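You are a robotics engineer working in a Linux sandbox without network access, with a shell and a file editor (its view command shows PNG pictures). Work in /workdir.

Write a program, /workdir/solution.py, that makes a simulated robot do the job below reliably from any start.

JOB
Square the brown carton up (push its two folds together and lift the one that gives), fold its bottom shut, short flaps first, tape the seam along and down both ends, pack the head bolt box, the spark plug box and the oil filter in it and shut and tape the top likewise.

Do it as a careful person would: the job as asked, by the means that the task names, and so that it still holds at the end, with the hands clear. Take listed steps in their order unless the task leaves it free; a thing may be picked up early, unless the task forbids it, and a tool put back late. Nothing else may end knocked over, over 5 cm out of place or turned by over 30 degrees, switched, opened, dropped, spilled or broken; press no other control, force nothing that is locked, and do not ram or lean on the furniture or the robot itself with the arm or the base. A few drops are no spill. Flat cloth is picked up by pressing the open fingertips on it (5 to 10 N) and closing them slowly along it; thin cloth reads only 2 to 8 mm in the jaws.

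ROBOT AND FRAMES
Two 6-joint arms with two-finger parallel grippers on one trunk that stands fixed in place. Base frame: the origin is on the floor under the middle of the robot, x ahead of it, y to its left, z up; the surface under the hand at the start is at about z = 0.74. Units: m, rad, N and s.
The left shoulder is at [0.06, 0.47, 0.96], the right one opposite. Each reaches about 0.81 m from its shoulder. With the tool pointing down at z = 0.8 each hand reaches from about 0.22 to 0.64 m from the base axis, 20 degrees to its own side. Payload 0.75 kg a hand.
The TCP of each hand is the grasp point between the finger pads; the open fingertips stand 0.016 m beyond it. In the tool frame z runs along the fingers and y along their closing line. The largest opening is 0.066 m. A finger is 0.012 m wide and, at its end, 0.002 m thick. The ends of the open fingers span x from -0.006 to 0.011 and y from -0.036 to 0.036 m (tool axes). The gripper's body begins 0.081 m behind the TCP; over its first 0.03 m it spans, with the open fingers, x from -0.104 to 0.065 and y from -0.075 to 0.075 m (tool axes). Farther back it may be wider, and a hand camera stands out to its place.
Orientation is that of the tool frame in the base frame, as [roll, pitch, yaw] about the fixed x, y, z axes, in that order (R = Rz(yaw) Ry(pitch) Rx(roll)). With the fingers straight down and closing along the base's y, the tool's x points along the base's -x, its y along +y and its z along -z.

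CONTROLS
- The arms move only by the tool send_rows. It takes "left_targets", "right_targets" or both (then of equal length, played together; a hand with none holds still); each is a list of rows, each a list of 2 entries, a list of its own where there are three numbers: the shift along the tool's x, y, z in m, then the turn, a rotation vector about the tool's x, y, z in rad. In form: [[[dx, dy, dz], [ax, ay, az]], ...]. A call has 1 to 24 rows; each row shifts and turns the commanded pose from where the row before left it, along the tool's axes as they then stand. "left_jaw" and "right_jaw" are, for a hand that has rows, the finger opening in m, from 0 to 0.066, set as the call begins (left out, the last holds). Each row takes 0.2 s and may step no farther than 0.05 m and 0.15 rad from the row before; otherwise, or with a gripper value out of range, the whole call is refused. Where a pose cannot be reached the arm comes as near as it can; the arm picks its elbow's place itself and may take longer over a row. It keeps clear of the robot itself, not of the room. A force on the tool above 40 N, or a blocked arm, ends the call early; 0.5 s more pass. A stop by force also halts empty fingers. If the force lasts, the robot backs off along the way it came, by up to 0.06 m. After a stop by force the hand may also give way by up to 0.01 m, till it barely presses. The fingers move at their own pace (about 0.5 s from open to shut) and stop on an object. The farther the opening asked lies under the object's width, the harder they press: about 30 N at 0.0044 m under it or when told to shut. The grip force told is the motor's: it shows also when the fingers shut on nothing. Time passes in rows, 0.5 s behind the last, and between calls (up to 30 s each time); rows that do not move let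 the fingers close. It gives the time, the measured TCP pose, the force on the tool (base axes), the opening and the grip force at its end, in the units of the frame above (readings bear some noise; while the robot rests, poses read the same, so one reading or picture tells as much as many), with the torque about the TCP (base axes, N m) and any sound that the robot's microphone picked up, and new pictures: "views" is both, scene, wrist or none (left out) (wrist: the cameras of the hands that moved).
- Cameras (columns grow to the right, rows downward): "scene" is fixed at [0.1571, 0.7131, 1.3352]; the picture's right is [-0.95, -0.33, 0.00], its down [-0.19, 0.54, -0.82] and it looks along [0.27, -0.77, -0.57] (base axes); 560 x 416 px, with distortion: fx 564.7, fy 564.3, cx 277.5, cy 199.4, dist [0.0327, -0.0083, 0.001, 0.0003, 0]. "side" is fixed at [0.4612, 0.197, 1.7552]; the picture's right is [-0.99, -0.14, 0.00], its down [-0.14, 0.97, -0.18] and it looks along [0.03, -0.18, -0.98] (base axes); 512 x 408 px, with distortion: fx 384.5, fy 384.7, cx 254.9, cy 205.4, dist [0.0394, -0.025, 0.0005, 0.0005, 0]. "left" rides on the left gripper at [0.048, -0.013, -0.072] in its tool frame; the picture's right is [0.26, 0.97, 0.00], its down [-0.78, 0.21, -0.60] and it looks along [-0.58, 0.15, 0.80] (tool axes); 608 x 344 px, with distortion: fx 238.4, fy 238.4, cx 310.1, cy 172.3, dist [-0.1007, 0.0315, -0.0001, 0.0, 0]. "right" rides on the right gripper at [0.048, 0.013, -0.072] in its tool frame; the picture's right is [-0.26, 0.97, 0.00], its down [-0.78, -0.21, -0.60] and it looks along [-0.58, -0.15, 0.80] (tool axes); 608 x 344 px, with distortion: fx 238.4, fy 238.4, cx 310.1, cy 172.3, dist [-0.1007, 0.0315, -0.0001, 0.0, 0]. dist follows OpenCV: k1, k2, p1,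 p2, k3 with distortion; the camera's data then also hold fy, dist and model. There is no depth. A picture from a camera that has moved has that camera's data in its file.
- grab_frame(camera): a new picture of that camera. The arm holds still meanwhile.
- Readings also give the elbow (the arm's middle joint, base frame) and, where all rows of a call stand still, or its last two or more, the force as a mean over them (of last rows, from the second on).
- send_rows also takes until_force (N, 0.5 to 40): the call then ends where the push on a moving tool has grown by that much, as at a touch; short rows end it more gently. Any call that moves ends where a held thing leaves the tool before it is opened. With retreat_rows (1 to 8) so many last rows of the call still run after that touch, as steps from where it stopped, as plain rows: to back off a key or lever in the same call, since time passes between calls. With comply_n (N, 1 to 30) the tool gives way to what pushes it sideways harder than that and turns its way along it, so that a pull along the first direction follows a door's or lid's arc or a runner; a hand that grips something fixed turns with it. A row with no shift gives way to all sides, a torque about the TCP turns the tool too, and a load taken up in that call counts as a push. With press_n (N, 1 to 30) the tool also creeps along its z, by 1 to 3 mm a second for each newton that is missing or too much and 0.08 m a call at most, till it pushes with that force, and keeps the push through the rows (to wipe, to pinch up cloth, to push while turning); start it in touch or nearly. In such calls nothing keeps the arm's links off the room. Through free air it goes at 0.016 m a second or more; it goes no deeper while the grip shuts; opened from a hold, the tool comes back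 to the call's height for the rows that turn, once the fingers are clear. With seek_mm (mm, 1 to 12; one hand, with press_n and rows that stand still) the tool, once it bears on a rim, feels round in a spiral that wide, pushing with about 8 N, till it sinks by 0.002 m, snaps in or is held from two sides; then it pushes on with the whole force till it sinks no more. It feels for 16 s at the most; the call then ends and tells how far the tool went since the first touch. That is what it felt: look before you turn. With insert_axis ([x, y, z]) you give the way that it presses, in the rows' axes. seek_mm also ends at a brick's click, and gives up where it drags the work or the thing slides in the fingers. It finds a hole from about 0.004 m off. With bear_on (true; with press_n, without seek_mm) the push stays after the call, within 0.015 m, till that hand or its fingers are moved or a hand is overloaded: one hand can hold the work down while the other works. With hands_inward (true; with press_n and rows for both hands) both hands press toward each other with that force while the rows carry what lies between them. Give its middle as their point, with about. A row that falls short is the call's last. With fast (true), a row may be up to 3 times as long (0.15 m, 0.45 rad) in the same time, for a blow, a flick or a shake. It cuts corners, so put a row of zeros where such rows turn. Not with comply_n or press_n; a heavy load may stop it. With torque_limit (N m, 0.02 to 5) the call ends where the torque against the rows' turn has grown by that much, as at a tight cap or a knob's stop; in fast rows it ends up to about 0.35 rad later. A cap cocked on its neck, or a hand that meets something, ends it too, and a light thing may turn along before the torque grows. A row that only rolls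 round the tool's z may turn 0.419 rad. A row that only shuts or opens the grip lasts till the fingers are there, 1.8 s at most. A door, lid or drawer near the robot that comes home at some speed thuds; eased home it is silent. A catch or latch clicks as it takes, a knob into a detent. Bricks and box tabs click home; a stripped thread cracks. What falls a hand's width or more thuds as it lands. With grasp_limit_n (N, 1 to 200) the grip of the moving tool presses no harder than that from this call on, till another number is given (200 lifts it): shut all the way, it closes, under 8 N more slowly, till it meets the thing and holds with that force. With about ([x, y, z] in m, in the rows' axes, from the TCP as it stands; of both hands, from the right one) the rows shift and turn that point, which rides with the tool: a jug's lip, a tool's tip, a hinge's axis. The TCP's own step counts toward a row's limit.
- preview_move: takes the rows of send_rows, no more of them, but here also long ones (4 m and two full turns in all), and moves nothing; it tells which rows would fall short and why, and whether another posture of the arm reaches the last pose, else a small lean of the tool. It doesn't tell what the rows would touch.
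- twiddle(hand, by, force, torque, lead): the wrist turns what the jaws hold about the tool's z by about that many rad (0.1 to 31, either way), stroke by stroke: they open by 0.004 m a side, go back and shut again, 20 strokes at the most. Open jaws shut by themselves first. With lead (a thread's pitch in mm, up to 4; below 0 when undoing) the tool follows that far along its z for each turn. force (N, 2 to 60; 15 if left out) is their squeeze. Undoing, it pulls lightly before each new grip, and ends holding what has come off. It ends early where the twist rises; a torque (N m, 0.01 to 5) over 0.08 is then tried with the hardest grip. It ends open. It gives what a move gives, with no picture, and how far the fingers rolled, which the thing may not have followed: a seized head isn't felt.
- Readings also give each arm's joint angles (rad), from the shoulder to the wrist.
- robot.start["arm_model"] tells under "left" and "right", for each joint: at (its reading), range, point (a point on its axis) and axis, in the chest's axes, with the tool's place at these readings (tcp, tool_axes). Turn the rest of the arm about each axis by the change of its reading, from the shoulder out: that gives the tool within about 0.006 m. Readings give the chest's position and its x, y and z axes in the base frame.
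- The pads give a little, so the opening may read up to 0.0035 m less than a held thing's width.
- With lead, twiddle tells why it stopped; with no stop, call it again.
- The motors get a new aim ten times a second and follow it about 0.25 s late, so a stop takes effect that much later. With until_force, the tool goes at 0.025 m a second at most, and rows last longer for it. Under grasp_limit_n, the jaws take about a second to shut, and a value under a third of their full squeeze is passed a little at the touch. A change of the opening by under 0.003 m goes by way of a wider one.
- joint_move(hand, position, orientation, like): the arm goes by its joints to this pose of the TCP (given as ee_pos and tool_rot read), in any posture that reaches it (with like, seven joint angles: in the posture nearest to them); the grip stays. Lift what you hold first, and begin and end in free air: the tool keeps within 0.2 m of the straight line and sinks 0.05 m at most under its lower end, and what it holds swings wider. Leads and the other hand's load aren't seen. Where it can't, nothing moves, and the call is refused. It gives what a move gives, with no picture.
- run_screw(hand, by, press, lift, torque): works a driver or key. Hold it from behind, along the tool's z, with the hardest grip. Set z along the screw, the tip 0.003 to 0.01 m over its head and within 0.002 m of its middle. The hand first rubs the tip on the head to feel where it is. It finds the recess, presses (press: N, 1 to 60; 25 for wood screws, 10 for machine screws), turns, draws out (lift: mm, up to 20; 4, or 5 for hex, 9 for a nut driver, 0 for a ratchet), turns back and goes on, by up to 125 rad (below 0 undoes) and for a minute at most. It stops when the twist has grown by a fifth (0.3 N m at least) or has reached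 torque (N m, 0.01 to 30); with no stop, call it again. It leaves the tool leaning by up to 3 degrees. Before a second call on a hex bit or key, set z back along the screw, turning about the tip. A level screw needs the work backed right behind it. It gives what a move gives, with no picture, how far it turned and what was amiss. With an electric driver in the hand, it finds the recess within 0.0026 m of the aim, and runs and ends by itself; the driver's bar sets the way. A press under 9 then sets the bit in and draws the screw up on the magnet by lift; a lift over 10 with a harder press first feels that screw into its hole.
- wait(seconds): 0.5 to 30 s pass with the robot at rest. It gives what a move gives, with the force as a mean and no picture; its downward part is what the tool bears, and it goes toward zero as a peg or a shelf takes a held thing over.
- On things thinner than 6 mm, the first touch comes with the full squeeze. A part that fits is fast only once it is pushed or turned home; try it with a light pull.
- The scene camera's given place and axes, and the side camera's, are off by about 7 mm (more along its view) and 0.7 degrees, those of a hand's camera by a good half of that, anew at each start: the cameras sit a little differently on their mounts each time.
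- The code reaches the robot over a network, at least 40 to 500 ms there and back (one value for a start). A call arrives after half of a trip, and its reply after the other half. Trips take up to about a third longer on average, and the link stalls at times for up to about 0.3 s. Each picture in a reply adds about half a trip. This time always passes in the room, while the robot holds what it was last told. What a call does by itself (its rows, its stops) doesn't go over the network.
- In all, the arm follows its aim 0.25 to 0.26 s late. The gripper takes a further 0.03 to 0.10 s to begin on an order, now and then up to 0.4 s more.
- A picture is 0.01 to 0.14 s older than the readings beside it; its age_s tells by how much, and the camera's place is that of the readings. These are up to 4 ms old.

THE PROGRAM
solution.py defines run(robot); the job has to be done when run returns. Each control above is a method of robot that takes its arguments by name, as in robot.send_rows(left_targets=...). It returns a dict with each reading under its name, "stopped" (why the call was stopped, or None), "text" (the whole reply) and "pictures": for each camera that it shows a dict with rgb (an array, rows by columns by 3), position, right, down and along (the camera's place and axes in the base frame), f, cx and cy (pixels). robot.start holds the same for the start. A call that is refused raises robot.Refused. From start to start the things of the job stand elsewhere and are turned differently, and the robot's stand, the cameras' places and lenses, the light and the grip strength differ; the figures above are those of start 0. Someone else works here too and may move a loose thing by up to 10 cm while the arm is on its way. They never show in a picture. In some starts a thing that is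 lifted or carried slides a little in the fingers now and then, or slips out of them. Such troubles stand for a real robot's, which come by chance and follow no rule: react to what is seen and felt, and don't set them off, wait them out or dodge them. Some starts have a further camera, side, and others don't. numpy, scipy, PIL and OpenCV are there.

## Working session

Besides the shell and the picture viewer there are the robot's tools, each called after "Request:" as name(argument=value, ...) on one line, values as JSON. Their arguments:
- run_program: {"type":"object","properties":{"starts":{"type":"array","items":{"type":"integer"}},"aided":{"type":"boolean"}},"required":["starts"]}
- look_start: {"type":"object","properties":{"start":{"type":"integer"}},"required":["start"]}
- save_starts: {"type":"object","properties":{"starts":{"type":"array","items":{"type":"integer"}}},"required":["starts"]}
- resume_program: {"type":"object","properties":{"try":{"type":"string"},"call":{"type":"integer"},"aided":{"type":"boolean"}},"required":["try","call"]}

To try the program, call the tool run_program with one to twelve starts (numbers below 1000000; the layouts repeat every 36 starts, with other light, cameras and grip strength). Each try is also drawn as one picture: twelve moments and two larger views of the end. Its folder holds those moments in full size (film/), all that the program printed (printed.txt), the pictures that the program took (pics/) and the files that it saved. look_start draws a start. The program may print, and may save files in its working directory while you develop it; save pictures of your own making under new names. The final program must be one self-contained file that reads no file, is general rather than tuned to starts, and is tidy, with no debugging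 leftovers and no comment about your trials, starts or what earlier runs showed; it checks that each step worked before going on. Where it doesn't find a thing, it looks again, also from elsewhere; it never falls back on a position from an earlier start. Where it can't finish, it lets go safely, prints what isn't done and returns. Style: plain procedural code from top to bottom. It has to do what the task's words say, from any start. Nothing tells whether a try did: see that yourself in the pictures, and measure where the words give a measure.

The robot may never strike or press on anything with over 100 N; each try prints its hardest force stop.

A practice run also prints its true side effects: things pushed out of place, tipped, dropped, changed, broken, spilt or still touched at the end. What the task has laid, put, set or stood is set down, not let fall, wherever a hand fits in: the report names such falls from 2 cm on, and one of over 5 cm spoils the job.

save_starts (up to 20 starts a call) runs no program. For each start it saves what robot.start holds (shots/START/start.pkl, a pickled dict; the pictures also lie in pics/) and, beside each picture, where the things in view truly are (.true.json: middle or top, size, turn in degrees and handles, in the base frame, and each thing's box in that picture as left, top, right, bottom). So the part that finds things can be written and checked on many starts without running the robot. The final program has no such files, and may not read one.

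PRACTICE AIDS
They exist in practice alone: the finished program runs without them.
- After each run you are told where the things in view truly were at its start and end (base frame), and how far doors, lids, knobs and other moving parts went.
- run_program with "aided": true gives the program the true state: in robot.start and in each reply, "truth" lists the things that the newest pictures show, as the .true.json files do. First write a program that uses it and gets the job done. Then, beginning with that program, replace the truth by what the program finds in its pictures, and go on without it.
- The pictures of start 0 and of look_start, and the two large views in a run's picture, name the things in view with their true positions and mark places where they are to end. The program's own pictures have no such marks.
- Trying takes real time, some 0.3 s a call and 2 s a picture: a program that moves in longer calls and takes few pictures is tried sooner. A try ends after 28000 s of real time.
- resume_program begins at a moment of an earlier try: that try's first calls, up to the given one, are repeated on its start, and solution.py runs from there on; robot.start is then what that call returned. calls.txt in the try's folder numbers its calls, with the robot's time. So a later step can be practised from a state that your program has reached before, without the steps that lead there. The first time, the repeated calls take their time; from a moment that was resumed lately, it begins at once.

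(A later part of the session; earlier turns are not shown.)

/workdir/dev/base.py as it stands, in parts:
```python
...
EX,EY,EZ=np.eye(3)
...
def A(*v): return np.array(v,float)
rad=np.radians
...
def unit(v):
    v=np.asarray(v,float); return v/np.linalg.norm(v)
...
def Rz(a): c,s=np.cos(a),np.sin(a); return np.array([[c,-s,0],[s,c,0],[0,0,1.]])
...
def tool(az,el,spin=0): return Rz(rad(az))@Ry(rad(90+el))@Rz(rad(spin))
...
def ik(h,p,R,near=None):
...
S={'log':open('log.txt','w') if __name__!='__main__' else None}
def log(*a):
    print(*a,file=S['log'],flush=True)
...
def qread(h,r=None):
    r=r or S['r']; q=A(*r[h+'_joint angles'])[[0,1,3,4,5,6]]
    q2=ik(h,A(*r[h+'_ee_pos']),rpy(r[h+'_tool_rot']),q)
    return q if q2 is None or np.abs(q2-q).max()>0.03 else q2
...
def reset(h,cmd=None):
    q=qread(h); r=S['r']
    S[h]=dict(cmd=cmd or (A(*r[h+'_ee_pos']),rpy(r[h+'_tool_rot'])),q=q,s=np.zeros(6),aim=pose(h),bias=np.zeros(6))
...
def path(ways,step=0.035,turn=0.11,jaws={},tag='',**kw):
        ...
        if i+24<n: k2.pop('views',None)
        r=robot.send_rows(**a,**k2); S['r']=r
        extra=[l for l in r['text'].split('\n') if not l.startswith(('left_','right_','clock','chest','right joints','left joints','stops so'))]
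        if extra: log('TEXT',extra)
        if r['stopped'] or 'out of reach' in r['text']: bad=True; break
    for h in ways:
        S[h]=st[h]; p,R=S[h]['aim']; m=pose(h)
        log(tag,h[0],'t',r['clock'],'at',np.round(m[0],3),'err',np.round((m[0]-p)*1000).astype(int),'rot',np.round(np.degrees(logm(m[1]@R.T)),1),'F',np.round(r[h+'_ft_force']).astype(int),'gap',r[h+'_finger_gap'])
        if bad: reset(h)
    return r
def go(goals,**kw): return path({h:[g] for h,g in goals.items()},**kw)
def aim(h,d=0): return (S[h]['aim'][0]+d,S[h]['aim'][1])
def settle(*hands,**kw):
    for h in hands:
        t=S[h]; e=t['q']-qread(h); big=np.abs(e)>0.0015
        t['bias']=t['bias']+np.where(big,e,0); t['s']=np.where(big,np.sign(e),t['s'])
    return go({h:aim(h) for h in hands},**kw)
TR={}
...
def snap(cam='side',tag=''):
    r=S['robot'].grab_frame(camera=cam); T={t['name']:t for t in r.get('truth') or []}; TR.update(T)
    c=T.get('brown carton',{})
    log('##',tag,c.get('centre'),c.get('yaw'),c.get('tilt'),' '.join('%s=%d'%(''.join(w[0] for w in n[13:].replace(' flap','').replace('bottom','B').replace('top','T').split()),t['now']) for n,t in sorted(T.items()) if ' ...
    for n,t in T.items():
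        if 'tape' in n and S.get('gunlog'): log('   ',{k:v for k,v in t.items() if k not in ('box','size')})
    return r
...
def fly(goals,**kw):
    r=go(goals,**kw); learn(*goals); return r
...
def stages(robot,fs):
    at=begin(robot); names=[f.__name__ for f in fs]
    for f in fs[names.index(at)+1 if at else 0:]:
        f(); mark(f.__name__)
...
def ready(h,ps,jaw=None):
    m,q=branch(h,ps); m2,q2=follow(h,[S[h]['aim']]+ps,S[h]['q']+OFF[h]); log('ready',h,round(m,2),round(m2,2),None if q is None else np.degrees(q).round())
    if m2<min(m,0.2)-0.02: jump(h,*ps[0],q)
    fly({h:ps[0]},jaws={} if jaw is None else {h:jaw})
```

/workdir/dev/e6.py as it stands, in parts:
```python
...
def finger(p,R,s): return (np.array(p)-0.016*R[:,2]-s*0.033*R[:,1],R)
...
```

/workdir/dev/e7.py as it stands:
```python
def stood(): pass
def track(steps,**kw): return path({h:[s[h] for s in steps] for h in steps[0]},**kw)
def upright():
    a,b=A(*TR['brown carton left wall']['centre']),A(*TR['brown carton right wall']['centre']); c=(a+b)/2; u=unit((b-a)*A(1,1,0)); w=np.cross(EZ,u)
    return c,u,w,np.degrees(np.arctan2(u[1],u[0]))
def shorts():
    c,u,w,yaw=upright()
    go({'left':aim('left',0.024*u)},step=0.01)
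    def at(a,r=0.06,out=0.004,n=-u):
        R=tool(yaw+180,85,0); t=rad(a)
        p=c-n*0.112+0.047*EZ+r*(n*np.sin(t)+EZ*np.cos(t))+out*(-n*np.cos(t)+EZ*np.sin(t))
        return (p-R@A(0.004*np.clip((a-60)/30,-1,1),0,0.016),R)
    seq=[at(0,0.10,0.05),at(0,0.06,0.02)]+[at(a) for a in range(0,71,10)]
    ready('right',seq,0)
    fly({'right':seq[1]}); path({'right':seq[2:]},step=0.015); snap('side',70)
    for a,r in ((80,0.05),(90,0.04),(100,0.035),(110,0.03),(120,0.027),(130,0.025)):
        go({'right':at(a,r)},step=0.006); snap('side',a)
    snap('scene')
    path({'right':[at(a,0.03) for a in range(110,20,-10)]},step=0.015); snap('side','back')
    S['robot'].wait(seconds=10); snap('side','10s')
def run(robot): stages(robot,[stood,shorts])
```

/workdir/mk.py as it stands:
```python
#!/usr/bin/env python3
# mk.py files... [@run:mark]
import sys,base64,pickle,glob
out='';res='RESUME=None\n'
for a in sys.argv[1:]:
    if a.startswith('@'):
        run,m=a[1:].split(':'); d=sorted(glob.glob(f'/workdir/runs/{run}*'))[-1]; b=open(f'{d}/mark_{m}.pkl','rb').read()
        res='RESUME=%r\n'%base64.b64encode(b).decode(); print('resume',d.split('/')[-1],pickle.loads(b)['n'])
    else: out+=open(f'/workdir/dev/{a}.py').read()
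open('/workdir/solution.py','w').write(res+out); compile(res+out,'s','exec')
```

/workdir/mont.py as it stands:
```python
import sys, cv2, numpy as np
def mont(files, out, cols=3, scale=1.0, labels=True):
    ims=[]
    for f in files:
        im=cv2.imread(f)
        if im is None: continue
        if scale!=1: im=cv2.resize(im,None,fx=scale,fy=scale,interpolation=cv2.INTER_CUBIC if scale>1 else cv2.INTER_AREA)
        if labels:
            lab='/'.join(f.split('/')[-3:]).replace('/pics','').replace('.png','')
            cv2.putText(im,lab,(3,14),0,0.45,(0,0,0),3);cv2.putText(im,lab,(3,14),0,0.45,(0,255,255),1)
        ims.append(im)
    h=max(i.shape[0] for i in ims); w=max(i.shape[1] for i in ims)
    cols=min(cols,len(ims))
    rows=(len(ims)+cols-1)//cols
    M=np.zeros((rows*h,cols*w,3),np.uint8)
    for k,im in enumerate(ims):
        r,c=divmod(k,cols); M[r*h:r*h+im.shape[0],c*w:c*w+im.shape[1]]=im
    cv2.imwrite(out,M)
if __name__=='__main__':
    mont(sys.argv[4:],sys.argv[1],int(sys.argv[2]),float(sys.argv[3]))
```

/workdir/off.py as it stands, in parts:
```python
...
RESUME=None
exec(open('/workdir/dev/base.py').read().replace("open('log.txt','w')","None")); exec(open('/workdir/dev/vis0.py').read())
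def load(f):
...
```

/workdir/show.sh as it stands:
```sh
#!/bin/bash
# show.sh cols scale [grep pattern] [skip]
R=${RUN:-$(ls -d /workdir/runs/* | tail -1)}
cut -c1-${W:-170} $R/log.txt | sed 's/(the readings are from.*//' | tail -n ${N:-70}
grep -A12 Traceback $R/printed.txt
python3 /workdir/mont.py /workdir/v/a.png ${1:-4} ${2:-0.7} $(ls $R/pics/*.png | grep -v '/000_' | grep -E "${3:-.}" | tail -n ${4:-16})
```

```bash
cd /workdir && N=36 W=200 ./show.sh 4 0.6 . 4
```

```text
 l t 80.3 at [ 0.442 -0.018  0.865] err [-1  2 -2] rot [-0.1  0.4 -0.2] F [-11   9   4] gap 0.0656
ready right 0.73 -0.01 [ 19.   7.  88.   5.  84. -72.]
jump right 84.5 [  0.  -2. -19.]
 r t 85.4 at [ 0.43  -0.322  1.019] err [-1  0 -9] rot [-0.3  1.5  0.1] F [ 0  1 -5] gap 0.0
 r t 86.5 at [ 0.432 -0.292  0.989] err [1 1 1] rot [ 0.1 -0.  -0.1] F [3 0 5] gap 0.0
 r t 88.9 at [ 0.439 -0.224  0.958] err [  9 -11   5] rot [-0.7 -1.5 -1.4] F [ 6 -6 14] gap 0.0
## 70 [0.395, -0.126, 0.866] -68.0 90 bB=-11 bT=0 bw=128 fB=-9 fT=-1 lB=0 lT=0 lw=51 rB=20 rT=0 rw=51
 r t 90.4 at [ 0.439 -0.223  0.953] err [ 9 -6 12] rot [ 0.  -1.8 -1.1] F [ 6 -2 24] gap 0.0
## 80 [0.395, -0.126, 0.866] -68.0 90 bB=-12 bT=1 bw=128 fB=-10 fT=-1 lB=0 lT=0 lw=51 rB=21 rT=0 rw=51
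 r t 91.6 at [ 0.436 -0.225  0.954] err [ 5 -1 20] rot [ 1.4 -2.7 -0.9] F [ 8  3 17] gap 0.0
## 90 [0.393, -0.127, 0.866] -68.0 89 bB=-11 bT=1 bw=127 fB=-11 fT=-1 lB=0 lT=0 lw=52 rB=21 rT=0 rw=52
 r t 92.9 at [ 0.434 -0.23   0.947] err [ 4  0 20] rot [ 1.5 -2.5 -1. ] F [ 5  2 14] gap 0.0
## 100 [0.392, -0.128, 0.866] -68.0 89 bB=-9 bT=1 bw=126 fB=-13 fT=0 lB=0 lT=0 lw=53 rB=18 rT=0 rw=53
 r t 94.2 at [ 0.434 -0.232  0.943] err [ 3  3 20] rot [ 1.6 -2.3 -0.7] F [ 5  4 14] gap 0.0
## 110 [0.391, -0.129, 0.867] -67.0 89 bB=-9 bT=1 bw=125 fB=-15 fT=0 lB=0 lT=0 lw=54 rB=18 rT=0 rw=54
 r t 95.2 at [ 0.435 -0.236  0.939] err [ 4  3 20] rot [ 1.5 -2.6 -0.6] F [ 8  4 16] gap 0.0
## 120 [0.389, -0.132, 0.868] -66.0 89 bB=-7 bT=1 bw=123 fB=-17 fT=0 lB=0 lT=0 lw=56 rB=17 rT=0 rw=56
 r t 96.3 at [ 0.435 -0.238  0.938] err [ 4  4 22] rot [ 1.8 -2.6 -0.4] F [ 6  6 18] gap 0.0
## 130 [0.389, -0.133, 0.869] -66.0 89 bB=-7 bT=1 bw=122 fB=-17 fT=0 lB=0 lT=0 lw=58 rB=17 rT=0 rw=58
##  [0.389, -0.134, 0.869] -66.0 89 bB=-7 bT=1 bw=121 fB=-17 fT=0 lB=0 lT=0 lw=58 rB=17 rT=0 rw=58
 r t 99.2 at [ 0.431 -0.262  0.955] err [ 0 -1 -2] rot [-0.3 -0.  -0. ] F [10  7 -1] gap 0.0
## back [0.358, -0.177, 0.876] -52.0 93 bB=-1 bT=0 bw=112 fB=-11 fT=0 lB=0 lT=0 lw=67 rB=10 rT=0 rw=67
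## 10s [0.356, -0.179, 0.876] -52.0 93 bB=-1 bT=0 bw=112 fB=-11 fT=0 lB=0 lT=0 lw=67 rB=10 rT=0 rw=67
MARK shorts 82
```

```bash
cd /workdir && python3 - <<'E'
s=open('dev/e7.py').read()
s=s.replace("    ready('right',seq,0)\n","    fly({'right':aim('right',0.03*u+0.2*EZ)}); ready('right',[(seq[0][0]+0.03*u+0.08*EZ,seq[0][1])]+seq,0); snap('side','ready'); fly({'right':seq[0]})\n")
s=s.replace("path({'right':seq[2:]},step=0.015); snap('side',70)","path({'right':seq[2:6]},step=0.015); snap('side',30); path({'right':seq[6:]},step=0.015); snap('side',70)")
open('dev/e7.py','w').write(s)
E
python3 mk.py base e7 @027:stood
```

```text
resume 027_start24 59
```

Request:
resume_program(try="027_start24", call=59, aided=true)

```text
start 24: the program ran to its end; ended at 115 s after 28 calls; force stops 0; side effects: none; picture: runs/030_start24/film.png
truly, at the start (base frame, m): brown carton middle [0.418, -0.036, 0.742], turned -90.0 degrees; head bolt box middle [0.532, 0.33, 0.763], turned -78.0 degrees; brown carton inside top [0.373, -0.036, 0.818], turned -90.0 degrees; spark plug box middle [0.454, 0.313, 0.761], turned -78.0 degrees; oil filter middle [0.376, 0.297, 0.775], turned -78.0 degrees; order board middle [0.449, 0.312, 0.749], turned -78.0 degrees; brown carton left bottom flap middle [0.333, -0.001, 0.748], turned to 0.0 degrees (shut 90.0, open 0.0); brown carton front bottom flap middle [0.329, -0.036, 0.742], turned to 0.0 degrees (shut 90.0, open 0.0); brown carton left wall middle [0.418, -0.001, 0.748], turned to 2.0 degrees (shut 90.0, open 0.0); brown carton back bottom flap middle [0.329, -0.186, 0.751], turned to 0.0 degrees (shut 90.0, open 0.0); brown carton back wall middle [0.418, -0.186, 0.751], turned to 178.0 degrees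 (shut 90.0, open 0.0); brown carton left top flap middle [0.503, -0.001, 0.748], turned to 0.0 degrees (shut 90.0, open 0.0); brown carton front top flap middle [0.507, -0.036, 0.742], turned to 0.0 degrees (shut 90.0, open 0.0); brown carton back top flap middle [0.507, -0.186, 0.751], turned to 0.0 degrees (shut 90.0, open 0.0); red tape gun middle [0.448, -0.42, 0.769], turned 0.0 degrees
truly, at the end (base frame, m): brown carton middle [0.352, -0.17, 0.866], turned -82.0 degrees; head bolt box middle [0.532, 0.33, 0.763], turned -78.0 degrees; brown carton inside top [0.428, -0.16, 0.911], turned -82.0 degrees; spark plug box middle [0.454, 0.313, 0.761], turned -78.0 degrees; oil filter middle [0.376, 0.297, 0.775], turned -78.0 degrees; brown carton right bottom flap middle [0.441, -0.244, 0.936], turned to 54.3 degrees (shut 90.0, open 0.0); brown carton left wall middle [0.414, -0.053, 0.866], turned to 87.3 degrees (shut 90.0, open 0.0); brown carton left top flap middle [0.414, -0.053, 0.782], turned to 0.0 degrees (shut 90.0, open 0.0); brown carton right wall middle [0.444, -0.274, 0.866], turned to 87.3 degrees (shut 90.0, open 0.0); brown carton left bottom flap middle [0.414, -0.053, 0.951], turned to 0.0 degrees (shut 90.0, open 0.0); brown carton front bottom flap middle [0.352, -0.17, 0.955], turned to 0.1 degrees (shut 90.0, open 0.0); brown carton back bottom flap middle [0.505, -0.157, 0.955], turned to 0.0 degrees (shut 90.0, open 0.0); brown carton back wall middle [0.505, -0.157, 0.866], turned to 92.7 degrees (shut 90.0, open 0.0); brown carton back top flap middle [0.505, -0.157, 0.778], turned to 0.6 degrees (shut 90.0, open 0.0); brown carton right top flap middle [0.444, -0.274, 0.782], turned to 0.2 degrees (shut 90.0, open 0.0); brown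 carton front top flap middle [0.353, -0.17, 0.778], turned to 0.5 degrees (shut 90.0, open 0.0)
truly, parts that move: brown carton left bottom flap turns from 90 (shut) to 0 (open) degrees: 0 at the start, 0 to 0 on the way, 0 at the end; brown carton front bottom flap turns from 90 (shut) to 0 (open) degrees: 0 at the start, 0 to 0.1 on the way, 0.1 at the end; brown carton left wall turns from 90 (shut) to 0 (open) degrees: 2 at the start, 2 to 90.5 on the way, 87.3 at the end; brown carton back bottom flap turns from 90 (shut) to 0 (open) degrees: 0 at the start, 0 to 0 on the way, 0 at the end; brown carton back wall turns from 90 (shut) to 0 (open) degrees: 178 at the start, 89.5 to 178 on the way, 92.7 at the end; brown carton left top flap turns from 90 (shut) to 0 (open) degrees: 0 at the start, 0 to 0 on the way, 0 at the end; brown carton front top flap turns from 90 (shut) to 0 (open) degrees: 0 at the start, 0 to 0.5 on the way, 0.5 at the end; brown carton back top flap turns from 90 (shut) to 0 (open) degrees: 0 at the start, 0 to 0.8 on the way, 0.6 at the end
```

```bash
cd /workdir && N=36 W=200 ./show.sh 4 0.6 . 4
```

```text
 l t 80.4 at [ 0.441 -0.018  0.865] err [-1  1 -2] rot [-0.2  0.1 -0.4] F [-10   9   4] gap 0.0656
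TEXT ['right hand out of reach, approached as far as the arm can: row 6 (row 6: joint 5 at its end (1 is at the shoulder); short by 0.033 m and 0.017 rad)']
 r t 82.3 at [ 0.445 -0.334  1.032] err [ -3   6 -34] rot [-0.  -0.1 -0.4] F [ 0  0 -5] gap 0.0659
ready right 0.47 -0.01 [ 15.   6.  73.   5.  99. -75.]
jump right 87.0 [-1. -2. -6.]
 r t 87.9 at [ 0.432 -0.353  1.106] err [-1 -1 -3] rot [-0.2  0.6 -0.1] F [-5 -3 -6] gap 0.0
## ready [0.353, -0.155, 0.866] -90.0 90 bB=0 bT=0 bw=89 fB=0 fT=0 lB=0 lT=0 lw=90 rB=0 rT=0 rw=90
 r t 89.5 at [ 0.434 -0.322  1.019] err [ 2  0 -9] rot [-0.3  0.8  0.1] F [3 0 4] gap 0.0
 r t 90.5 at [ 0.431 -0.292  0.99 ] err [0 0 2] rot [-0.2  0.4 -0.1] F [2 0 4] gap 0.0
 r t 92.2 at [ 0.432 -0.252  0.983] err [ 1 -6  0] rot [-0.4 -0.4 -0.4] F [ -8 -10  -1] gap 0.0
## 30 [0.359, -0.154, 0.869] -88.0 90 bB=0 bT=0 bw=90 fB=0 fT=0 lB=0 lT=0 lw=89 rB=15 rT=0 rw=89
 r t 93.8 at [ 0.432 -0.217  0.955] err [ 2 -5  2] rot [-0.6 -0.7 -0.5] F [ 3 -2  7] gap 0.0
## 70 [0.36, -0.152, 0.866] -87.0 90 bB=0 bT=0 bw=92 fB=0 fT=0 lB=0 lT=0 lw=87 rB=62 rT=0 rw=87
 r t 95.3 at [ 0.431 -0.216  0.945] err [0 1 3] rot [ 0.3 -0.8 -0. ] F [3 3 9] gap 0.0
## 80 [0.36, -0.153, 0.866] -87.0 90 bB=0 bT=0 bw=92 fB=0 fT=0 lB=0 lT=0 lw=87 rB=73 rT=0 rw=87
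 r t 96.6 at [ 0.43  -0.222  0.941] err [0 3 8] rot [ 0.7 -0.8  0.1] F [10  8  6] gap 0.0
## 90 [0.36, -0.153, 0.867] -87.0 90 bB=0 bT=0 bw=92 fB=0 fT=0 lB=0 lT=0 lw=87 rB=76 rT=0 rw=87
 r t 97.9 at [ 0.43  -0.226  0.935] err [0 3 8] rot [ 0.9 -1.1  0.1] F [10  8  6] gap 0.0
## 100 [0.36, -0.156, 0.869] -87.0 90 bB=0 bT=0 bw=92 fB=0 fT=0 lB=0 lT=0 lw=87 rB=84 rT=0 rw=87
 r t 99.1 at [ 0.43  -0.231  0.933] err [ 0  3 10] rot [ 0.9 -1.2  0.2] F [8 8 7] gap 0.0
## 110 [0.36, -0.16, 0.872] -87.0 90 bB=0 bT=0 bw=92 fB=0 fT=0 lB=0 lT=0 lw=87 rB=89 rT=0 rw=87
 r t 100.2 at [ 0.43  -0.236  0.928] err [0 3 9] rot [ 0.8 -1.1  0.1] F [8 9 5] gap 0.0
## 120 [0.36, -0.164, 0.875] -87.0 90 bB=0 bT=0 bw=92 fB=0 fT=0 lB=0 lT=0 lw=87 rB=97 rT=0 rw=87
 r t 101.3 at [ 0.431 -0.24   0.925] err [0 3 9] rot [ 0.8 -1.1  0.1] F [8 6 5] gap 0.0
## 130 [0.36, -0.167, 0.877] -87.0 90 bB=0 bT=0 bw=92 fB=0 fT=0 lB=0 lT=0 lw=87 rB=103 rT=0 rw=87
##  [0.36, -0.167, 0.877] -87.0 90 bB=0 bT=0 bw=92 fB=0 fT=0 lB=0 lT=0 lw=87 rB=103 rT=0 rw=87
 r t 104.2 at [ 0.431 -0.262  0.957] err [ 0 -1  1] rot [ 0.1 -0.3  0.3] F [10  6  0] gap 0.0
## back [0.352, -0.17, 0.866] -82.0 90 bB=0 bT=0 bw=92 fB=0 fT=0 lB=0 lT=0 lw=87 rB=54 rT=0 rw=87
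## 10s [0.352, -0.17, 0.866] -82.0 90 bB=0 bT=0 bw=92 fB=0 fT=0 lB=0 lT=0 lw=87 rB=54 rT=0 rw=87
MARK shorts 87
```

```bash
cd /workdir
python3 - <<'E'
s=open('/workdir/dev/base.py').read()
s=s.replace("        if bad: reset(h)\n","        if not bad: print(h[0],tag or '-',*np.round(np.r_[S[h]['q'],S[h]['s'],ik(h,*S[h]['cmd'],S[h]['q']),qread(h),r[h+'_ft_force']],5),file=S['csv'],flush=True)\n        if bad: reset(h)\n")
s=s.replace("def log(*a):","S['csv']=S['log'] and open('q.txt','w')\ndef log(*a):")
open('/workdir/dev/base.py','w').write(s)
E
cat > dev/e7.py <<'E'
def stood(): pass
def track(steps,**kw): return path({h:[s[h] for s in steps] for h in steps[0]},**kw)
def upright():
    a,b=A(*TR['brown carton left wall']['centre']),A(*TR['brown carton right wall']['centre']); c=(a+b)/2; u=unit((b-a)*A(1,1,0)); w=np.cross(EZ,u)
    return c,u,w,np.degrees(np.arctan2(u[1],u[0]))
def shorts():
    c,u,w,yaw=upright()
    def at(a,r=0.06,out=0.002,el=50):
        o={}
        for h,s in (('left',1),('right',-1)):
            R=tool(yaw+(0 if s>0 else 180),el); n=s*u; t=rad(a)
            p=c-n*0.112+0.047*EZ+r*(n*np.sin(t)+EZ*np.cos(t))+out*(-n*np.cos(t)+EZ*np.sin(t))
            o[h]=(p-R@A(0.006*np.clip((a+el-90)/10,-1,1),0,0.016),R)
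        return o
    seq=[at(0,0.09,0.05),at(0,0.06,0.02)]+[at(a,0.06-0.01*a/90) for a in range(0,91,5)]
    for h in ('left','right'): ready(h,[s[h] for s in seq],0)
    fly(seq[1])
    for i in range(2,20,6): track(seq[i:i+7],step=0.015); snap('side',i)
    settle('left','right'); snap('side','settled')
    track([at(a) for a in range(80,20,-10)],step=0.015); track([at(20,0.11,0.03)]); snap('side','back')
def longs():
    c,u,w,yaw=upright()
    def at(a,r=0.06,out=0.005):
        o={}
        for h,s,el,du in (('left',1,50,-0.06),('right',-1,40,0.0)):
            R=tool(yaw+(0 if s>0 else 180),el); n=s*w; t=rad(a)
            p=c+du*u-n*0.077+0.0505*EZ+r*(n*np.sin(t)+EZ*np.cos(t))+out*(-n*np.cos(t)+EZ*np.sin(t))
            o[h]=(p-R@A(0.006,0,0.016),R)
        return o
    seq=[at(0,0.11,0.03),at(0,0.06,0.03)]+[at(a,0.06-0.01*a/90,0.006-0.004*a/90) for a in range(0,91,5)]
    for h in ('left','right'): ready(h,[s[h] for s in seq],0)
    fly(seq[1])
    for i in range(2,20,3): track(seq[i:i+4],step=0.015); snap('side',i)
    settle('left','right'); snap('scene','settled')
def run(robot): stages(robot,[stood,shorts,longs])
E
python3 mk.py base e7 @027:stood
```

```text
resume 027_start24 59
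```

Request:
resume_program(try="027_start24", call=59, aided=true)

```text
start 24: the program ran to its end; ended at 112 s after 31 calls; force stops 4, the hardest at 40 N; side effects: parts carton back bottom is still touched; parts carton front bottom is still touched; picture: runs/031_start24/film.png
truly, at the start (base frame, m): brown carton middle [0.418, -0.036, 0.742], turned -90.0 degrees; head bolt box middle [0.532, 0.33, 0.763], turned -78.0 degrees; brown carton inside top [0.373, -0.036, 0.818], turned -90.0 degrees; spark plug box middle [0.454, 0.313, 0.761], turned -78.0 degrees; oil filter middle [0.376, 0.297, 0.775], turned -78.0 degrees; order board middle [0.449, 0.312, 0.749], turned -78.0 degrees; brown carton left bottom flap middle [0.333, -0.001, 0.748], turned to 0.0 degrees (shut 90.0, open 0.0); brown carton front bottom flap middle [0.329, -0.036, 0.742], turned to 0.0 degrees (shut 90.0, open 0.0); brown carton left wall middle [0.418, -0.001, 0.748], turned to 2.0 degrees (shut 90.0, open 0.0); brown carton back bottom flap middle [0.329, -0.186, 0.751], turned to 0.0 degrees (shut 90.0, open 0.0); brown carton back wall middle [0.418, -0.186, 0.751], turned to 178.0 degrees (shut 90.0, open 0.0); brown carton left top flap middle [0.503, -0.001, 0.748], turned to 0.0 degrees (shut 90.0, open 0.0); brown carton front top flap middle [0.507, -0.036, 0.742], turned to 0.0 degrees (shut 90.0, open 0.0); brown carton back top flap middle [0.507, -0.186, 0.751], turned to 0.0 degrees (shut 90.0, open 0.0); red tape gun middle [0.448, -0.42, 0.769], turned 0.0 degrees
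truly, at the end (base frame, m): brown carton middle [0.351, -0.166, 0.866], turned -102.0 degrees; head bolt box middle [0.532, 0.33, 0.763], turned -78.0 degrees; brown carton inside top [0.426, -0.182, 0.911], turned -102.0 degrees; spark plug box middle [0.454, 0.313, 0.761], turned -78.0 degrees; oil filter middle [0.376, 0.297, 0.775], turned -78.0 degrees; brown carton back bottom flap middle [0.499, -0.197, 0.955], turned to 3.9 degrees (shut 90.0, open 0.0); brown carton front bottom flap middle [0.353, -0.167, 0.955], turned to 3.6 degrees (shut 90.0, open 0.0); brown carton left bottom flap middle [0.443, -0.101, 0.938], turned to 50.1 degrees (shut 90.0, open 0.0); brown carton right bottom flap middle [0.409, -0.264, 0.939], turned to 46.8 degrees (shut 90.0, open 0.0); brown carton back wall middle [0.502, -0.197, 0.866], turned to 90.0 degrees (shut 90.0, open 0.0); brown carton left wall middle [0.449, -0.072, 0.866], turned to 90.0 degrees (shut 90.0, open 0.0); brown carton right wall middle [0.404, -0.291, 0.866], turned to 90.0 degrees (shut 90.0, open 0.0); brown carton front top flap middle [0.351, -0.166, 0.778], turned to -0.8 degrees (shut 90.0, open 0.0); brown carton back top flap middle [0.501, -0.197, 0.778], turned to 1.7 degrees (shut 90.0, open 0.0); brown carton left top flap middle [0.449, -0.072, 0.782], turned to 0.0 degrees (shut 90.0, open 0.0); leaflet middle [0.768, -0.101, 0.873], turned -90.0 degrees
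truly, parts that move: brown carton left bottom flap turns from 90 (shut) to 0 (open) degrees: 0 at the start, 0 to 96.4 on the way, 50.1 at the end; brown carton front bottom flap turns from 90 (shut) to 0 (open) degrees: 0 at the start, -1.5 to 3.8 on the way, 3.6 at the end; brown carton left wall turns from 90 (shut) to 0 (open) degrees: 2 at the start, 2 to 90.6 on the way, 90 at the end; brown carton back bottom flap turns from 90 (shut) to 0 (open) degrees: 0 at the start, 0 to 4 on the way, 3.9 at the end; brown carton back wall turns from 90 (shut) to 0 (open) degrees: 178 at the start, 89.4 to 178 on the way, 90 at the end; brown carton left top flap turns from 90 (shut) to 0 (open) degrees: 0 at the start, 0 to 0 on the way, 0 at the end; brown carton front top flap turns from 90 (shut) to 0 (open) degrees: 0 at the start, -1 to 3.9 on the way, -0.8 at the end; brown carton back top flap turns from 90 (shut) to 0 (open) degrees: 0 at the start, -0.7 to 2 on the way, 1.7 at the end
```

```bash
cd /workdir && N=56 W=200 ./show.sh 4 0.6 . 8
```

```text
ready left 0.33 0.32 [ 41.  27.  71.  34.  59. -60.]
 l t 81.5 at [0.423 0.023 1.013] err [-4  1  1] rot [ 0.1  0.6 -0.1] F [-1  1 -6] gap 0.0
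ready right 0.84 0.24 [   1.    5.  102.   41.   76. -101.]
 r t 84.0 at [ 0.429 -0.333  1.011] err [-3 -1  0] rot [0.1 0.1 0. ] F [ 2  0 -4] gap 0.0
 l t 85.1 at [ 0.427 -0.007  0.98 ] err [ 0  1 -1] rot [ 0.3 -0.2 -0.4] F [-9 11 -2] gap 0.0
 r t 85.1 at [ 0.432 -0.302  0.978] err [ 1  0 -3] rot [-0.2  0.1  0.4] F [2 0 5] gap 0.0
 l t 87.3 at [ 0.434 -0.051  0.973] err [6 4 2] rot [-0.1 -0.2  0.6] F [-10  16   1] gap 0.0
 r t 87.3 at [ 0.434 -0.258  0.975] err [ 3 -3  4] rot [-0.1 -0.7 -0.5] F [ 2 -5  7] gap 0.0
## 2 [0.356, -0.156, 0.866] -90.0 90 bB=0 bT=2 bw=90 fB=0 fT=0 lB=27 lT=0 lw=89 rB=26 rT=0 rw=89
 l t 89.8 at [ 0.436 -0.08   0.958] err [7 3 1] rot [-0.  -0.4  0.8] F [0 6 4] gap 0.0
 r t 89.8 at [ 0.434 -0.232  0.958] err [ 4 -4  1] rot [-0.3 -0.4 -0.7] F [ 4 -5  6] gap 0.0
## 8 [0.357, -0.161, 0.866] -90.0 90 bB=0 bT=1 bw=89 fB=0 fT=0 lB=61 lT=0 lw=90 rB=59 rT=0 rw=90
 l t 92.1 at [ 0.433 -0.088  0.936] err [5 0 4] rot [-0.6 -0.3  0.8] F [ 5 -3  8] gap 0.0
 r t 92.1 at [ 0.433 -0.223  0.934] err [2 0 3] rot [-0.  -0.2 -0.5] F [ 2 -2  8] gap 0.0
## 14 [0.354, -0.161, 0.866] -90.0 90 bB=0 bT=0 bw=90 fB=0 fT=2 lB=93 lT=0 lw=90 rB=87 rT=0 rw=90
 l t 93.1 at [ 0.428 -0.088  0.933] err [ 0 -1  1] rot [-1.   0.9  0.7] F [ 12 -10  14] gap 0.0
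 r t 93.1 at [ 0.43  -0.222  0.931] err [0 1 0] rot [ 0.4 -0.1 -0.2] F [4 0 8] gap 0.0
## settled [0.352, -0.161, 0.866] -90.0 90 bB=0 bT=0 bw=89 fB=0 fT=3 lB=96 lT=0 lw=90 rB=90 rT=0 rw=90
 l t 95.2 at [ 0.426 -0.058  0.967] err [-2 -1 -7] rot [ 0.3  0.5 -0.5] F [ 14 -16   1] gap 0.0
 r t 95.2 at [ 0.43  -0.253  0.973] err [-1  1 -1] rot [0.3 0.3 0.2] F [10  3 -1] gap 0.0
 l t 96.2 at [ 0.423 -0.039  1.028] err [-5 -2 -7] rot [ 0.3  0.2 -0.4] F [-1  0 -6] gap 0.0
 r t 96.2 at [ 0.43  -0.271  1.034] err [-1  1 -1] rot [0.5 0.1 0.3] F [-1  1 -6] gap 0.0
## back [0.352, -0.16, 0.866] -90.0 90 bB=0 bT=0 bw=89 fB=-1 fT=1 lB=50 lT=0 lw=90 rB=46 rT=0 rw=90
MARK shorts 73
ready left 0.43 0.31 [ 59.  32.  56.  23.  58. -37.]
 l t 97.9 at [ 0.318 -0.095  1.036] err [-4 -2 -7] rot [ 0.7  0.4 -0.4] F [ 10 -18   3] gap 0.0
ready right 0.67 0.54 [ 17.  30.  64.  49.  74. -82.]
 r t 99.6 at [ 0.534 -0.169  1.035] err [-3 -2 -6] rot [-0.4  0.7  0.2] F [-14  -4  -2] gap 0.0
 l t 100.7 at [ 0.318 -0.094  0.987] err [-4  0 -6] rot [ 0.4  0.1 -0.3] F [ 4 -6  5] gap 0.0
 r t 100.7 at [ 0.539 -0.165  0.991] err [ 3  2 -1] rot [ 0.  -0.1  0.1] F [3 1 3] gap 0.0
 l t 102.3 at [ 0.352 -0.097  1.   ] err [-11  -3  10] rot [-0.5  0.8 -0.7] F [-18  20   0] gap 0.0
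 r t 102.3 at [ 0.505 -0.175  0.997] err [ 8 -8  8] rot [ 0.5 -1.6 -1.3] F [21  1  4] gap 0.0
## 2 [0.349, -0.159, 0.866] -96.0 90 bB=3 bT=0 bw=90 fB=3 fT=0 lB=50 lT=0 lw=90 rB=46 rT=0 rw=90
 l t 104.0 at [ 0.354 -0.102  1.001] err [-22  -8  17] rot [-1.   1.5 -1.7] F [-26  26   3] gap 0.0
 r t 104.0 at [ 0.503 -0.186  0.998] err [ 20 -19  15] rot [ 0.4 -3.4 -3.3] F [30 -5  7] gap 0.0
## 5 [0.348, -0.163, 0.866] -99.0 90 bB=4 bT=0 bw=90 fB=3 fT=0 lB=50 lT=0 lw=90 rB=46 rT=0 rw=90
TEXT ['stopped in row 4 (left hand): the force on the tool passed its limit at 40 N 
 l t 105.6 at [ 0.353 -0.105  1.001] err [-35 -11  27] rot [-1.3  2.1 -2.3] F [ 2 -5  2] gap 0.0
 r t 105.6 at [ 0.502 -0.19   1.001] err [ 32 -23  27] rot [ 0.4 -4.2 -4.1] F [-10  -4  -2] gap 0.0
## 8 [0.348, -0.164, 0.866] -101.0 90 bB=2 bT=0 bw=89 fB=1 fT=0 lB=50 lT=0 lw=90 rB=46 rT=0 rw=90
TEXT ['stopped in row 6 (right hand): the force on the tool passed its limit at 40 N 
 l t 107.4 at [ 0.355 -0.106  1.001] err [-42 -13  39] rot [-1.8  1.6 -2.4] F [-3  6 -3] gap 0.0
 r t 107.4 at [ 0.503 -0.192  1.002] err [ 41 -25  41] rot [ 1.9 -4.  -5.1] F [-10  -4  -1] gap 0.0
## 11 [0.347, -0.165, 0.866] -102.0 90 bB=1 bT=0 bw=89 fB=3 fT=1 lB=50 lT=0 lw=90 rB=46 rT=0 rw=90
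TEXT ['stopped in row 5 (right hand): the force on the tool passed its limit at 40 N 
 l t 109.2 at [ 0.358 -0.107  1.   ] err [-43 -14  51] rot [-2.3  1.5 -2.4] F [-2  3 -1] gap 0.0
 r t 109.2 at [ 0.503 -0.192  1.003] err [ 45 -24  55] rot [ 3.6 -5.5 -6.1] F [-2 -2  0] gap 0.0
## 14 [0.351, -0.166, 0.866] -101.0 90 bB=3 bT=1 bw=90 fB=3 fT=-1 lB=50 lT=0 lw=90 rB=46 rT=0 rw=90
TEXT ['stopped in row 5 (right hand): the force on the tool passed its limit at 40 N 
 l t 111.1 at [ 0.358 -0.109  1.   ] err [-44 -15  65] rot [-3.2  1.5 -2.7] F [-10  12  -3] gap 0.0
 r t 111.1 at [ 0.503 -0.193  1.003] err [ 46 -26  69] rot [ 4.1 -6.5 -6.9] F [-7 -1 -1] gap 0.0
## 17 [0.351, -0.166, 0.866] -102.0 90 bB=3 bT=1 bw=90 fB=3 fT=0 lB=50 lT=0 lw=90 rB=46 rT=0 rw=90
 l t 112.1 at [ 0.358 -0.109  1.   ] err [0 0 0] rot [-0.  0. -0.] F [-5  4  0] gap 0.0
 r t 112.1 at [ 0.503 -0.193  1.003] err [0 0 0] rot [-0.1 -0.  -0. ] F [-5 -2 -1] gap 0.0
## settled [0.351, -0.166, 0.866] -102.0 90 bB=3 bT=1 bw=90 fB=3 fT=0 lB=50 lT=0 lw=90 rB=46 rT=0 rw=90
MARK longs 90
```

```bash
cd /workdir
python3 - <<'E'
s=open('/workdir/dev/e7.py').read()
i=s.index('def longs')
s=s[:i]+'''def finger(p,R,s,g=0.066): return (np.array(p)-0.016*R[:,2]-s*g/2*R[:,1],R)
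def pinch():
    c,u,w,yaw=upright(); fly({'left':aim('left',-0.1*u),'right':aim('right',0.03*u+0.07*EZ)})
    R=Rz(rad(yaw))@tool(180,90,90); H=c+0.112*u+0.047*EZ; log(R.round(2))
    at=lambda du,dz: (H-du*u+(dz+0.016)*EZ,R)
    seq=[at(0.03,0.14),at(0.03,0.07),at(0.022,0.0),at(0.012,-0.018)]
    ready('right',seq,0.066); fly({'right':seq[1]}); path({'right':seq[2:]},step=0.008); snap('side','down')
    for g in (0.05,0.04,0.03,0.02,0.012):
        go({'right':at(min(0.012,g/2-0.002),-0.018)},jaws={'right':g}); S['r']=S['robot'].wait(seconds=0.5); snap('side',g); log(S['r']['right_finger_gap'],S['r']['right_gripper_force'])
    S['robot'].wait(seconds=10); snap('scene','10s')
    go({'right':at(0.012,-0.018)},jaws={'right':0.066}); snap('side','open')
    go({'right':at(0.025,0.07)},step=0.01); snap('side','up')
    S['robot'].wait(seconds=10); snap('side','10s')
def run(robot): stages(robot,[stood,shorts,pinch])
'''
open('/workdir/dev/e7.py','w').write(s)
E
python3 mk.py base e7 @031:shorts
```

```text
resume 031_start24 73
```

Request:
resume_program(try="031_start24", call=73, aided=true)

```text
start 24: the program ran to its end; ended at 147 s after 29 calls; force stops 0; side effects: none; picture: runs/032_start24/film.png
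truly, at the start (base frame, m): brown carton middle [0.418, -0.036, 0.742], turned -90.0 degrees; head bolt box middle [0.532, 0.33, 0.763], turned -78.0 degrees; brown carton inside top [0.373, -0.036, 0.818], turned -90.0 degrees; spark plug box middle [0.454, 0.313, 0.761], turned -78.0 degrees; oil filter middle [0.376, 0.297, 0.775], turned -78.0 degrees; order board middle [0.449, 0.312, 0.749], turned -78.0 degrees; brown carton left bottom flap middle [0.333, -0.001, 0.748], turned to 0.0 degrees (shut 90.0, open 0.0); brown carton front bottom flap middle [0.329, -0.036, 0.742], turned to 0.0 degrees (shut 90.0, open 0.0); brown carton left wall middle [0.418, -0.001, 0.748], turned to 2.0 degrees (shut 90.0, open 0.0); brown carton back bottom flap middle [0.329, -0.186, 0.751], turned to 0.0 degrees (shut 90.0, open 0.0); brown carton back wall middle [0.418, -0.186, 0.751], turned to 178.0 degrees (shut 90.0, open 0.0); brown carton left top flap middle [0.503, -0.001, 0.748], turned to 0.0 degrees (shut 90.0, open 0.0); brown carton front top flap middle [0.507, -0.036, 0.742], turned to 0.0 degrees (shut 90.0, open 0.0); brown carton back top flap middle [0.507, -0.186, 0.751], turned to 0.0 degrees (shut 90.0, open 0.0); red tape gun middle [0.448, -0.42, 0.769], turned 0.0 degrees
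truly, at the end (base frame, m): brown carton middle [0.35, -0.161, 0.866], turned -87.0 degrees; head bolt box middle [0.532, 0.33, 0.763], turned -78.0 degrees; brown carton inside top [0.426, -0.157, 0.911], turned -87.0 degrees; spark plug box middle [0.454, 0.313, 0.761], turned -78.0 degrees; oil filter middle [0.376, 0.297, 0.775], turned -78.0 degrees; brown carton right bottom flap middle [0.432, -0.257, 0.947], turned to 26.8 degrees (shut 90.0, open 0.0); brown carton back bottom flap middle [0.503, -0.165, 0.955], turned to 0.0 degrees (shut 90.0, open 0.0); brown carton front bottom flap middle [0.349, -0.161, 0.955], turned to -1.5 degrees (shut 90.0, open 0.0); brown carton right wall middle [0.432, -0.275, 0.866], turned to 85.5 degrees (shut 90.0, open 0.0); brown carton left bottom flap middle [0.421, -0.08, 0.938], turned to 49.8 degrees (shut 90.0, open 0.0); brown carton back wall middle [0.503, -0.165, 0.866], turned to 94.5 degrees (shut 90.0, open 0.0); brown carton left wall middle [0.421, -0.051, 0.866], turned to 85.5 degrees (shut 90.0, open 0.0); brown carton right top flap middle [0.432, -0.274, 0.782], turned to 0.2 degrees (shut 90.0, open 0.0); brown carton back top flap middle [0.503, -0.165, 0.778], turned to -0.3 degrees (shut 90.0, open 0.0); brown carton front top flap middle [0.35, -0.161, 0.778], turned to 0.3 degrees (shut 90.0, open 0.0); brown carton left top flap middle [0.421, -0.051, 0.782], turned to 0.0 degrees (shut 90.0, open 0.0)
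truly, parts that move: brown carton left bottom flap turns from 90 (shut) to 0 (open) degrees: 0 at the start, 0 to 96.4 on the way, 49.8 at the end; brown carton front bottom flap turns from 90 (shut) to 0 (open) degrees: 0 at the start, -1.6 to 0.1 on the way, -1.5 at the end; brown carton left wall turns from 90 (shut) to 0 (open) degrees: 2 at the start, 2 to 90.6 on the way, 85.5 at the end; brown carton back bottom flap turns from 90 (shut) to 0 (open) degrees: 0 at the start, 0 to 0 on the way, 0 at the end; brown carton back wall turns from 90 (shut) to 0 (open) degrees: 178 at the start, 89.4 to 178 on the way, 94.5 at the end; brown carton left top flap turns from 90 (shut) to 0 (open) degrees: 0 at the start, 0 to 0 on the way, 0 at the end; brown carton front top flap turns from 90 (shut) to 0 (open) degrees: 0 at the start, 0 to 3.9 on the way, 0.3 at the end; brown carton back top flap turns from 90 (shut) to 0 (open) degrees: 0 at the start, -0.7 to 2 on the way, -0.3 at the end
```

```bash
cd /workdir && N=56 W=150 ./show.sh 4 0.6 . 8
```

```text
 l t 97.7 at [0.424 0.058 1.033] err [-3 -4 -2] rot [ 0.1  0.3 -0.4] F [11 -9  3] gap 0.0
 r t 97.7 at [ 0.43  -0.302  1.104] err [-1  0 -1] rot [0.2 0.2 0.4] F [-1  2 -6] gap 0.0
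[[-1. -0. -0.]
 [-0.  1.  0.]
 [-0.  0. -1.]]
ready right 0.51 -0.64 [32. 15. 68.  0. 97. 32.]
jump right 102.2 [ 0. -2. -6.]
 r t 103.5 at [ 0.429 -0.241  1.064] err [-1  0 -5] rot [-0.5  0.7  0.1] F [-5 -3 -6] gap 0.0659
 r t 104.8 at [ 0.43  -0.239  0.994] err [ 0  2 -5] rot [-0.3  0.7  0.3] F [4 1 5] gap 0.0659
 r t 107.9 at [ 0.43 -0.26  0.91] err [ 0 -1 -1] rot [ 0.   0.1 -0.7] F [2 2 6] gap 0.0659
## down [0.352, -0.161, 0.866] -89.0 90 bB=0 bT=0 bw=92 fB=-1 fT=1 lB=50 lw=87 rB=44 rT=0 rw=87
 r t 109.1 at [ 0.43  -0.261  0.908] err [ 0 -2 -3] rot [-0.1  0.2 -0.7] F [3 2 3] gap 0.05
## 0.05 [0.351, -0.169, 0.866] -89.0 90 bB=0 bT=0 bw=93 fB=-1 fT=1 lB=50 lw=86 rB=42 rT=0 rw=86
0.05 0.1
 r t 111.5 at [ 0.43  -0.262  0.908] err [ 0 -3 -3] rot [-0.2  0.2 -0.7] F [-4 -2  2] gap 0.0405
## 0.04 [0.351, -0.167, 0.866] -88.0 90 bB=0 bT=0 bw=93 fB=-1 fT=1 lB=49 lw=86 rB=36 rT=0 rw=86
0.0402 0.7
 r t 114.7 at [ 0.43  -0.262  0.908] err [ 0 -3 -3] rot [-0.1  0.4 -0.4] F [-4 -2  2] gap 0.0302
## 0.03 [0.349, -0.162, 0.867] -87.0 90 bB=0 bT=0 bw=94 fB=-1 fT=1 lB=49 lw=85 rB=27 rT=0 rw=85
0.0302 1.0
 r t 117.6 at [ 0.431 -0.266  0.914] err [ 1 -3  3] rot [ 0.2 -0.4 -0.3] F [ 7  6 -2] gap 0.0227
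## 0.02 [0.35, -0.161, 0.867] -87.0 90 bB=0 bT=0 bw=94 fB=-1 fT=0 lB=49 lw=85 rB=17 rT=0 rw=85
0.023 1.3
 r t 120.3 at [ 0.431 -0.269  0.916] err [ 1 -2  5] rot [ 0.4 -0.6 -0.4] F [7 4 1] gap 0.0122
## 0.012 [0.349, -0.161, 0.867] -87.0 90 bB=0 bT=0 bw=94 fB=-1 fT=0 lB=49 lw=85 rB=12 rT=0 rw=85
0.0122 0.6
## 10s [0.35, -0.161, 0.867] -87.0 90 bB=0 bT=0 bw=94 fB=-1 fT=0 lB=49 lw=85 rB=12 rT=0 rw=85
 r t 133.4 at [ 0.43  -0.261  0.909] err [ 0 -2 -2] rot [ 0.   0.1 -0.5] F [-9 -6 -2] gap 0.0656
## open [0.35, -0.161, 0.866] -87.0 90 bB=0 bT=0 bw=94 fB=-1 fT=0 lB=49 lw=85 rB=26 rT=0 rw=85
 r t 136.1 at [ 0.431 -0.248  0.999] err [ 1 -2  0] rot [ 0.2 -0.1 -0.5] F [ 0  0 -6] gap 0.0656
## up [0.35, -0.161, 0.866] -87.0 90 bB=0 bT=0 bw=94 fB=-1 fT=0 lB=49 lT=0 lw=85 rB=26 rT=0 rw=85
## 10s [0.35, -0.161, 0.866] -87.0 90 bB=0 bT=0 bw=94 fB=-1 fT=0 lB=49 lT=0 lw=85 rB=26 rT=0 rw=85
MARK pinch 102
```

```bash
cd /workdir && sed -i 's/seq=\[at(0.03,0.14),at(0.03,0.07),at(0.022,0.0),at(0.012,-0.018)\]/seq=[at(0.0,0.14),at(0.0,0.07),at(0.008,0.0),at(0.006,-0.018)]/; s/at(min(0.012,g\/2-0.002),-0.018)/at(min(0.006,g\/2-0.002),-0.018)/; s/at(0.012,-0.018)},jaws/at(0.006,-0.018)},jaws/; s/at(0.025,0.07)/at(0.006,0.07)/' dev/e7.py && python3 mk.py base e7 @031:shorts
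```

```text
resume 031_start24 73
```

Request:
resume_program(try="031_start24", call=73, aided=true)

```text
start 24: the program ran to its end; ended at 147 s after 29 calls; force stops 0; side effects: none; picture: runs/033_start24/film.png
truly, at the start (base frame, m): brown carton middle [0.418, -0.036, 0.742], turned -90.0 degrees; head bolt box middle [0.532, 0.33, 0.763], turned -78.0 degrees; brown carton inside top [0.373, -0.036, 0.818], turned -90.0 degrees; spark plug box middle [0.454, 0.313, 0.761], turned -78.0 degrees; oil filter middle [0.376, 0.297, 0.775], turned -78.0 degrees; order board middle [0.449, 0.312, 0.749], turned -78.0 degrees; brown carton left bottom flap middle [0.333, -0.001, 0.748], turned to 0.0 degrees (shut 90.0, open 0.0); brown carton front bottom flap middle [0.329, -0.036, 0.742], turned to 0.0 degrees (shut 90.0, open 0.0); brown carton left wall middle [0.418, -0.001, 0.748], turned to 2.0 degrees (shut 90.0, open 0.0); brown carton back bottom flap middle [0.329, -0.186, 0.751], turned to 0.0 degrees (shut 90.0, open 0.0); brown carton back wall middle [0.418, -0.186, 0.751], turned to 178.0 degrees (shut 90.0, open 0.0); brown carton left top flap middle [0.503, -0.001, 0.748], turned to 0.0 degrees (shut 90.0, open 0.0); brown carton front top flap middle [0.507, -0.036, 0.742], turned to 0.0 degrees (shut 90.0, open 0.0); brown carton back top flap middle [0.507, -0.186, 0.751], turned to 0.0 degrees (shut 90.0, open 0.0); red tape gun middle [0.448, -0.42, 0.769], turned 0.0 degrees
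truly, at the end (base frame, m): brown carton middle [0.347, -0.161, 0.866], turned -88.0 degrees; head bolt box middle [0.532, 0.33, 0.763], turned -78.0 degrees; brown carton inside top [0.424, -0.158, 0.911], turned -88.0 degrees; spark plug box middle [0.454, 0.313, 0.761], turned -78.0 degrees; oil filter middle [0.376, 0.297, 0.775], turned -78.0 degrees; brown carton right bottom flap middle [0.428, -0.235, 0.908], turned to 97.5 degrees (shut 90.0, open 0.0); brown carton back bottom flap middle [0.501, -0.161, 0.955], turned to 0.0 degrees (shut 90.0, open 0.0); brown carton right wall middle [0.429, -0.273, 0.866], turned to 87.4 degrees (shut 90.0, open 0.0); brown carton front bottom flap middle [0.346, -0.161, 0.955], turned to -1.4 degrees (shut 90.0, open 0.0); brown carton left bottom flap middle [0.419, -0.078, 0.938], turned to 49.7 degrees (shut 90.0, open 0.0); brown carton back wall middle [0.501, -0.161, 0.866], turned to 92.6 degrees (shut 90.0, open 0.0); brown carton left wall middle [0.419, -0.049, 0.866], turned to 87.4 degrees (shut 90.0, open 0.0); brown carton right top flap middle [0.428, -0.273, 0.782], turned to 0.2 degrees (shut 90.0, open 0.0); brown carton back top flap middle [0.501, -0.161, 0.778], turned to 0.2 degrees (shut 90.0, open 0.0); brown carton front top flap middle [0.348, -0.161, 0.778], turned to 0.9 degrees (shut 90.0, open 0.0); brown carton left top flap middle [0.419, -0.049, 0.782], turned to 0.0 degrees (shut 90.0, open 0.0)
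truly, parts that move: brown carton left bottom flap turns from 90 (shut) to 0 (open) degrees: 0 at the start, 0 to 50.1 on the way, 49.7 at the end; brown carton front bottom flap turns from 90 (shut) to 0 (open) degrees: 0 at the start, -1.5 to 0 on the way, -1.4 at the end; brown carton left wall turns from 90 (shut) to 0 (open) degrees: 2 at the start, 2 to 90.6 on the way, 87.4 at the end; brown carton back bottom flap turns from 90 (shut) to 0 (open) degrees: 0 at the start, 0 to 0 on the way, 0 at the end; brown carton back wall turns from 90 (shut) to 0 (open) degrees: 178 at the start, 89.4 to 178 on the way, 92.6 at the end; brown carton left top flap turns from 90 (shut) to 0 (open) degrees: 0 at the start, 0 to 0 on the way, 0 at the end; brown carton front top flap turns from 90 (shut) to 0 (open) degrees: 0 at the start, 0 to 1.8 on the way, 0.9 at the end; brown carton back top flap turns from 90 (shut) to 0 (open) degrees: 0 at the start, -0.4 to 0.2 on the way, 0.2 at the end
```

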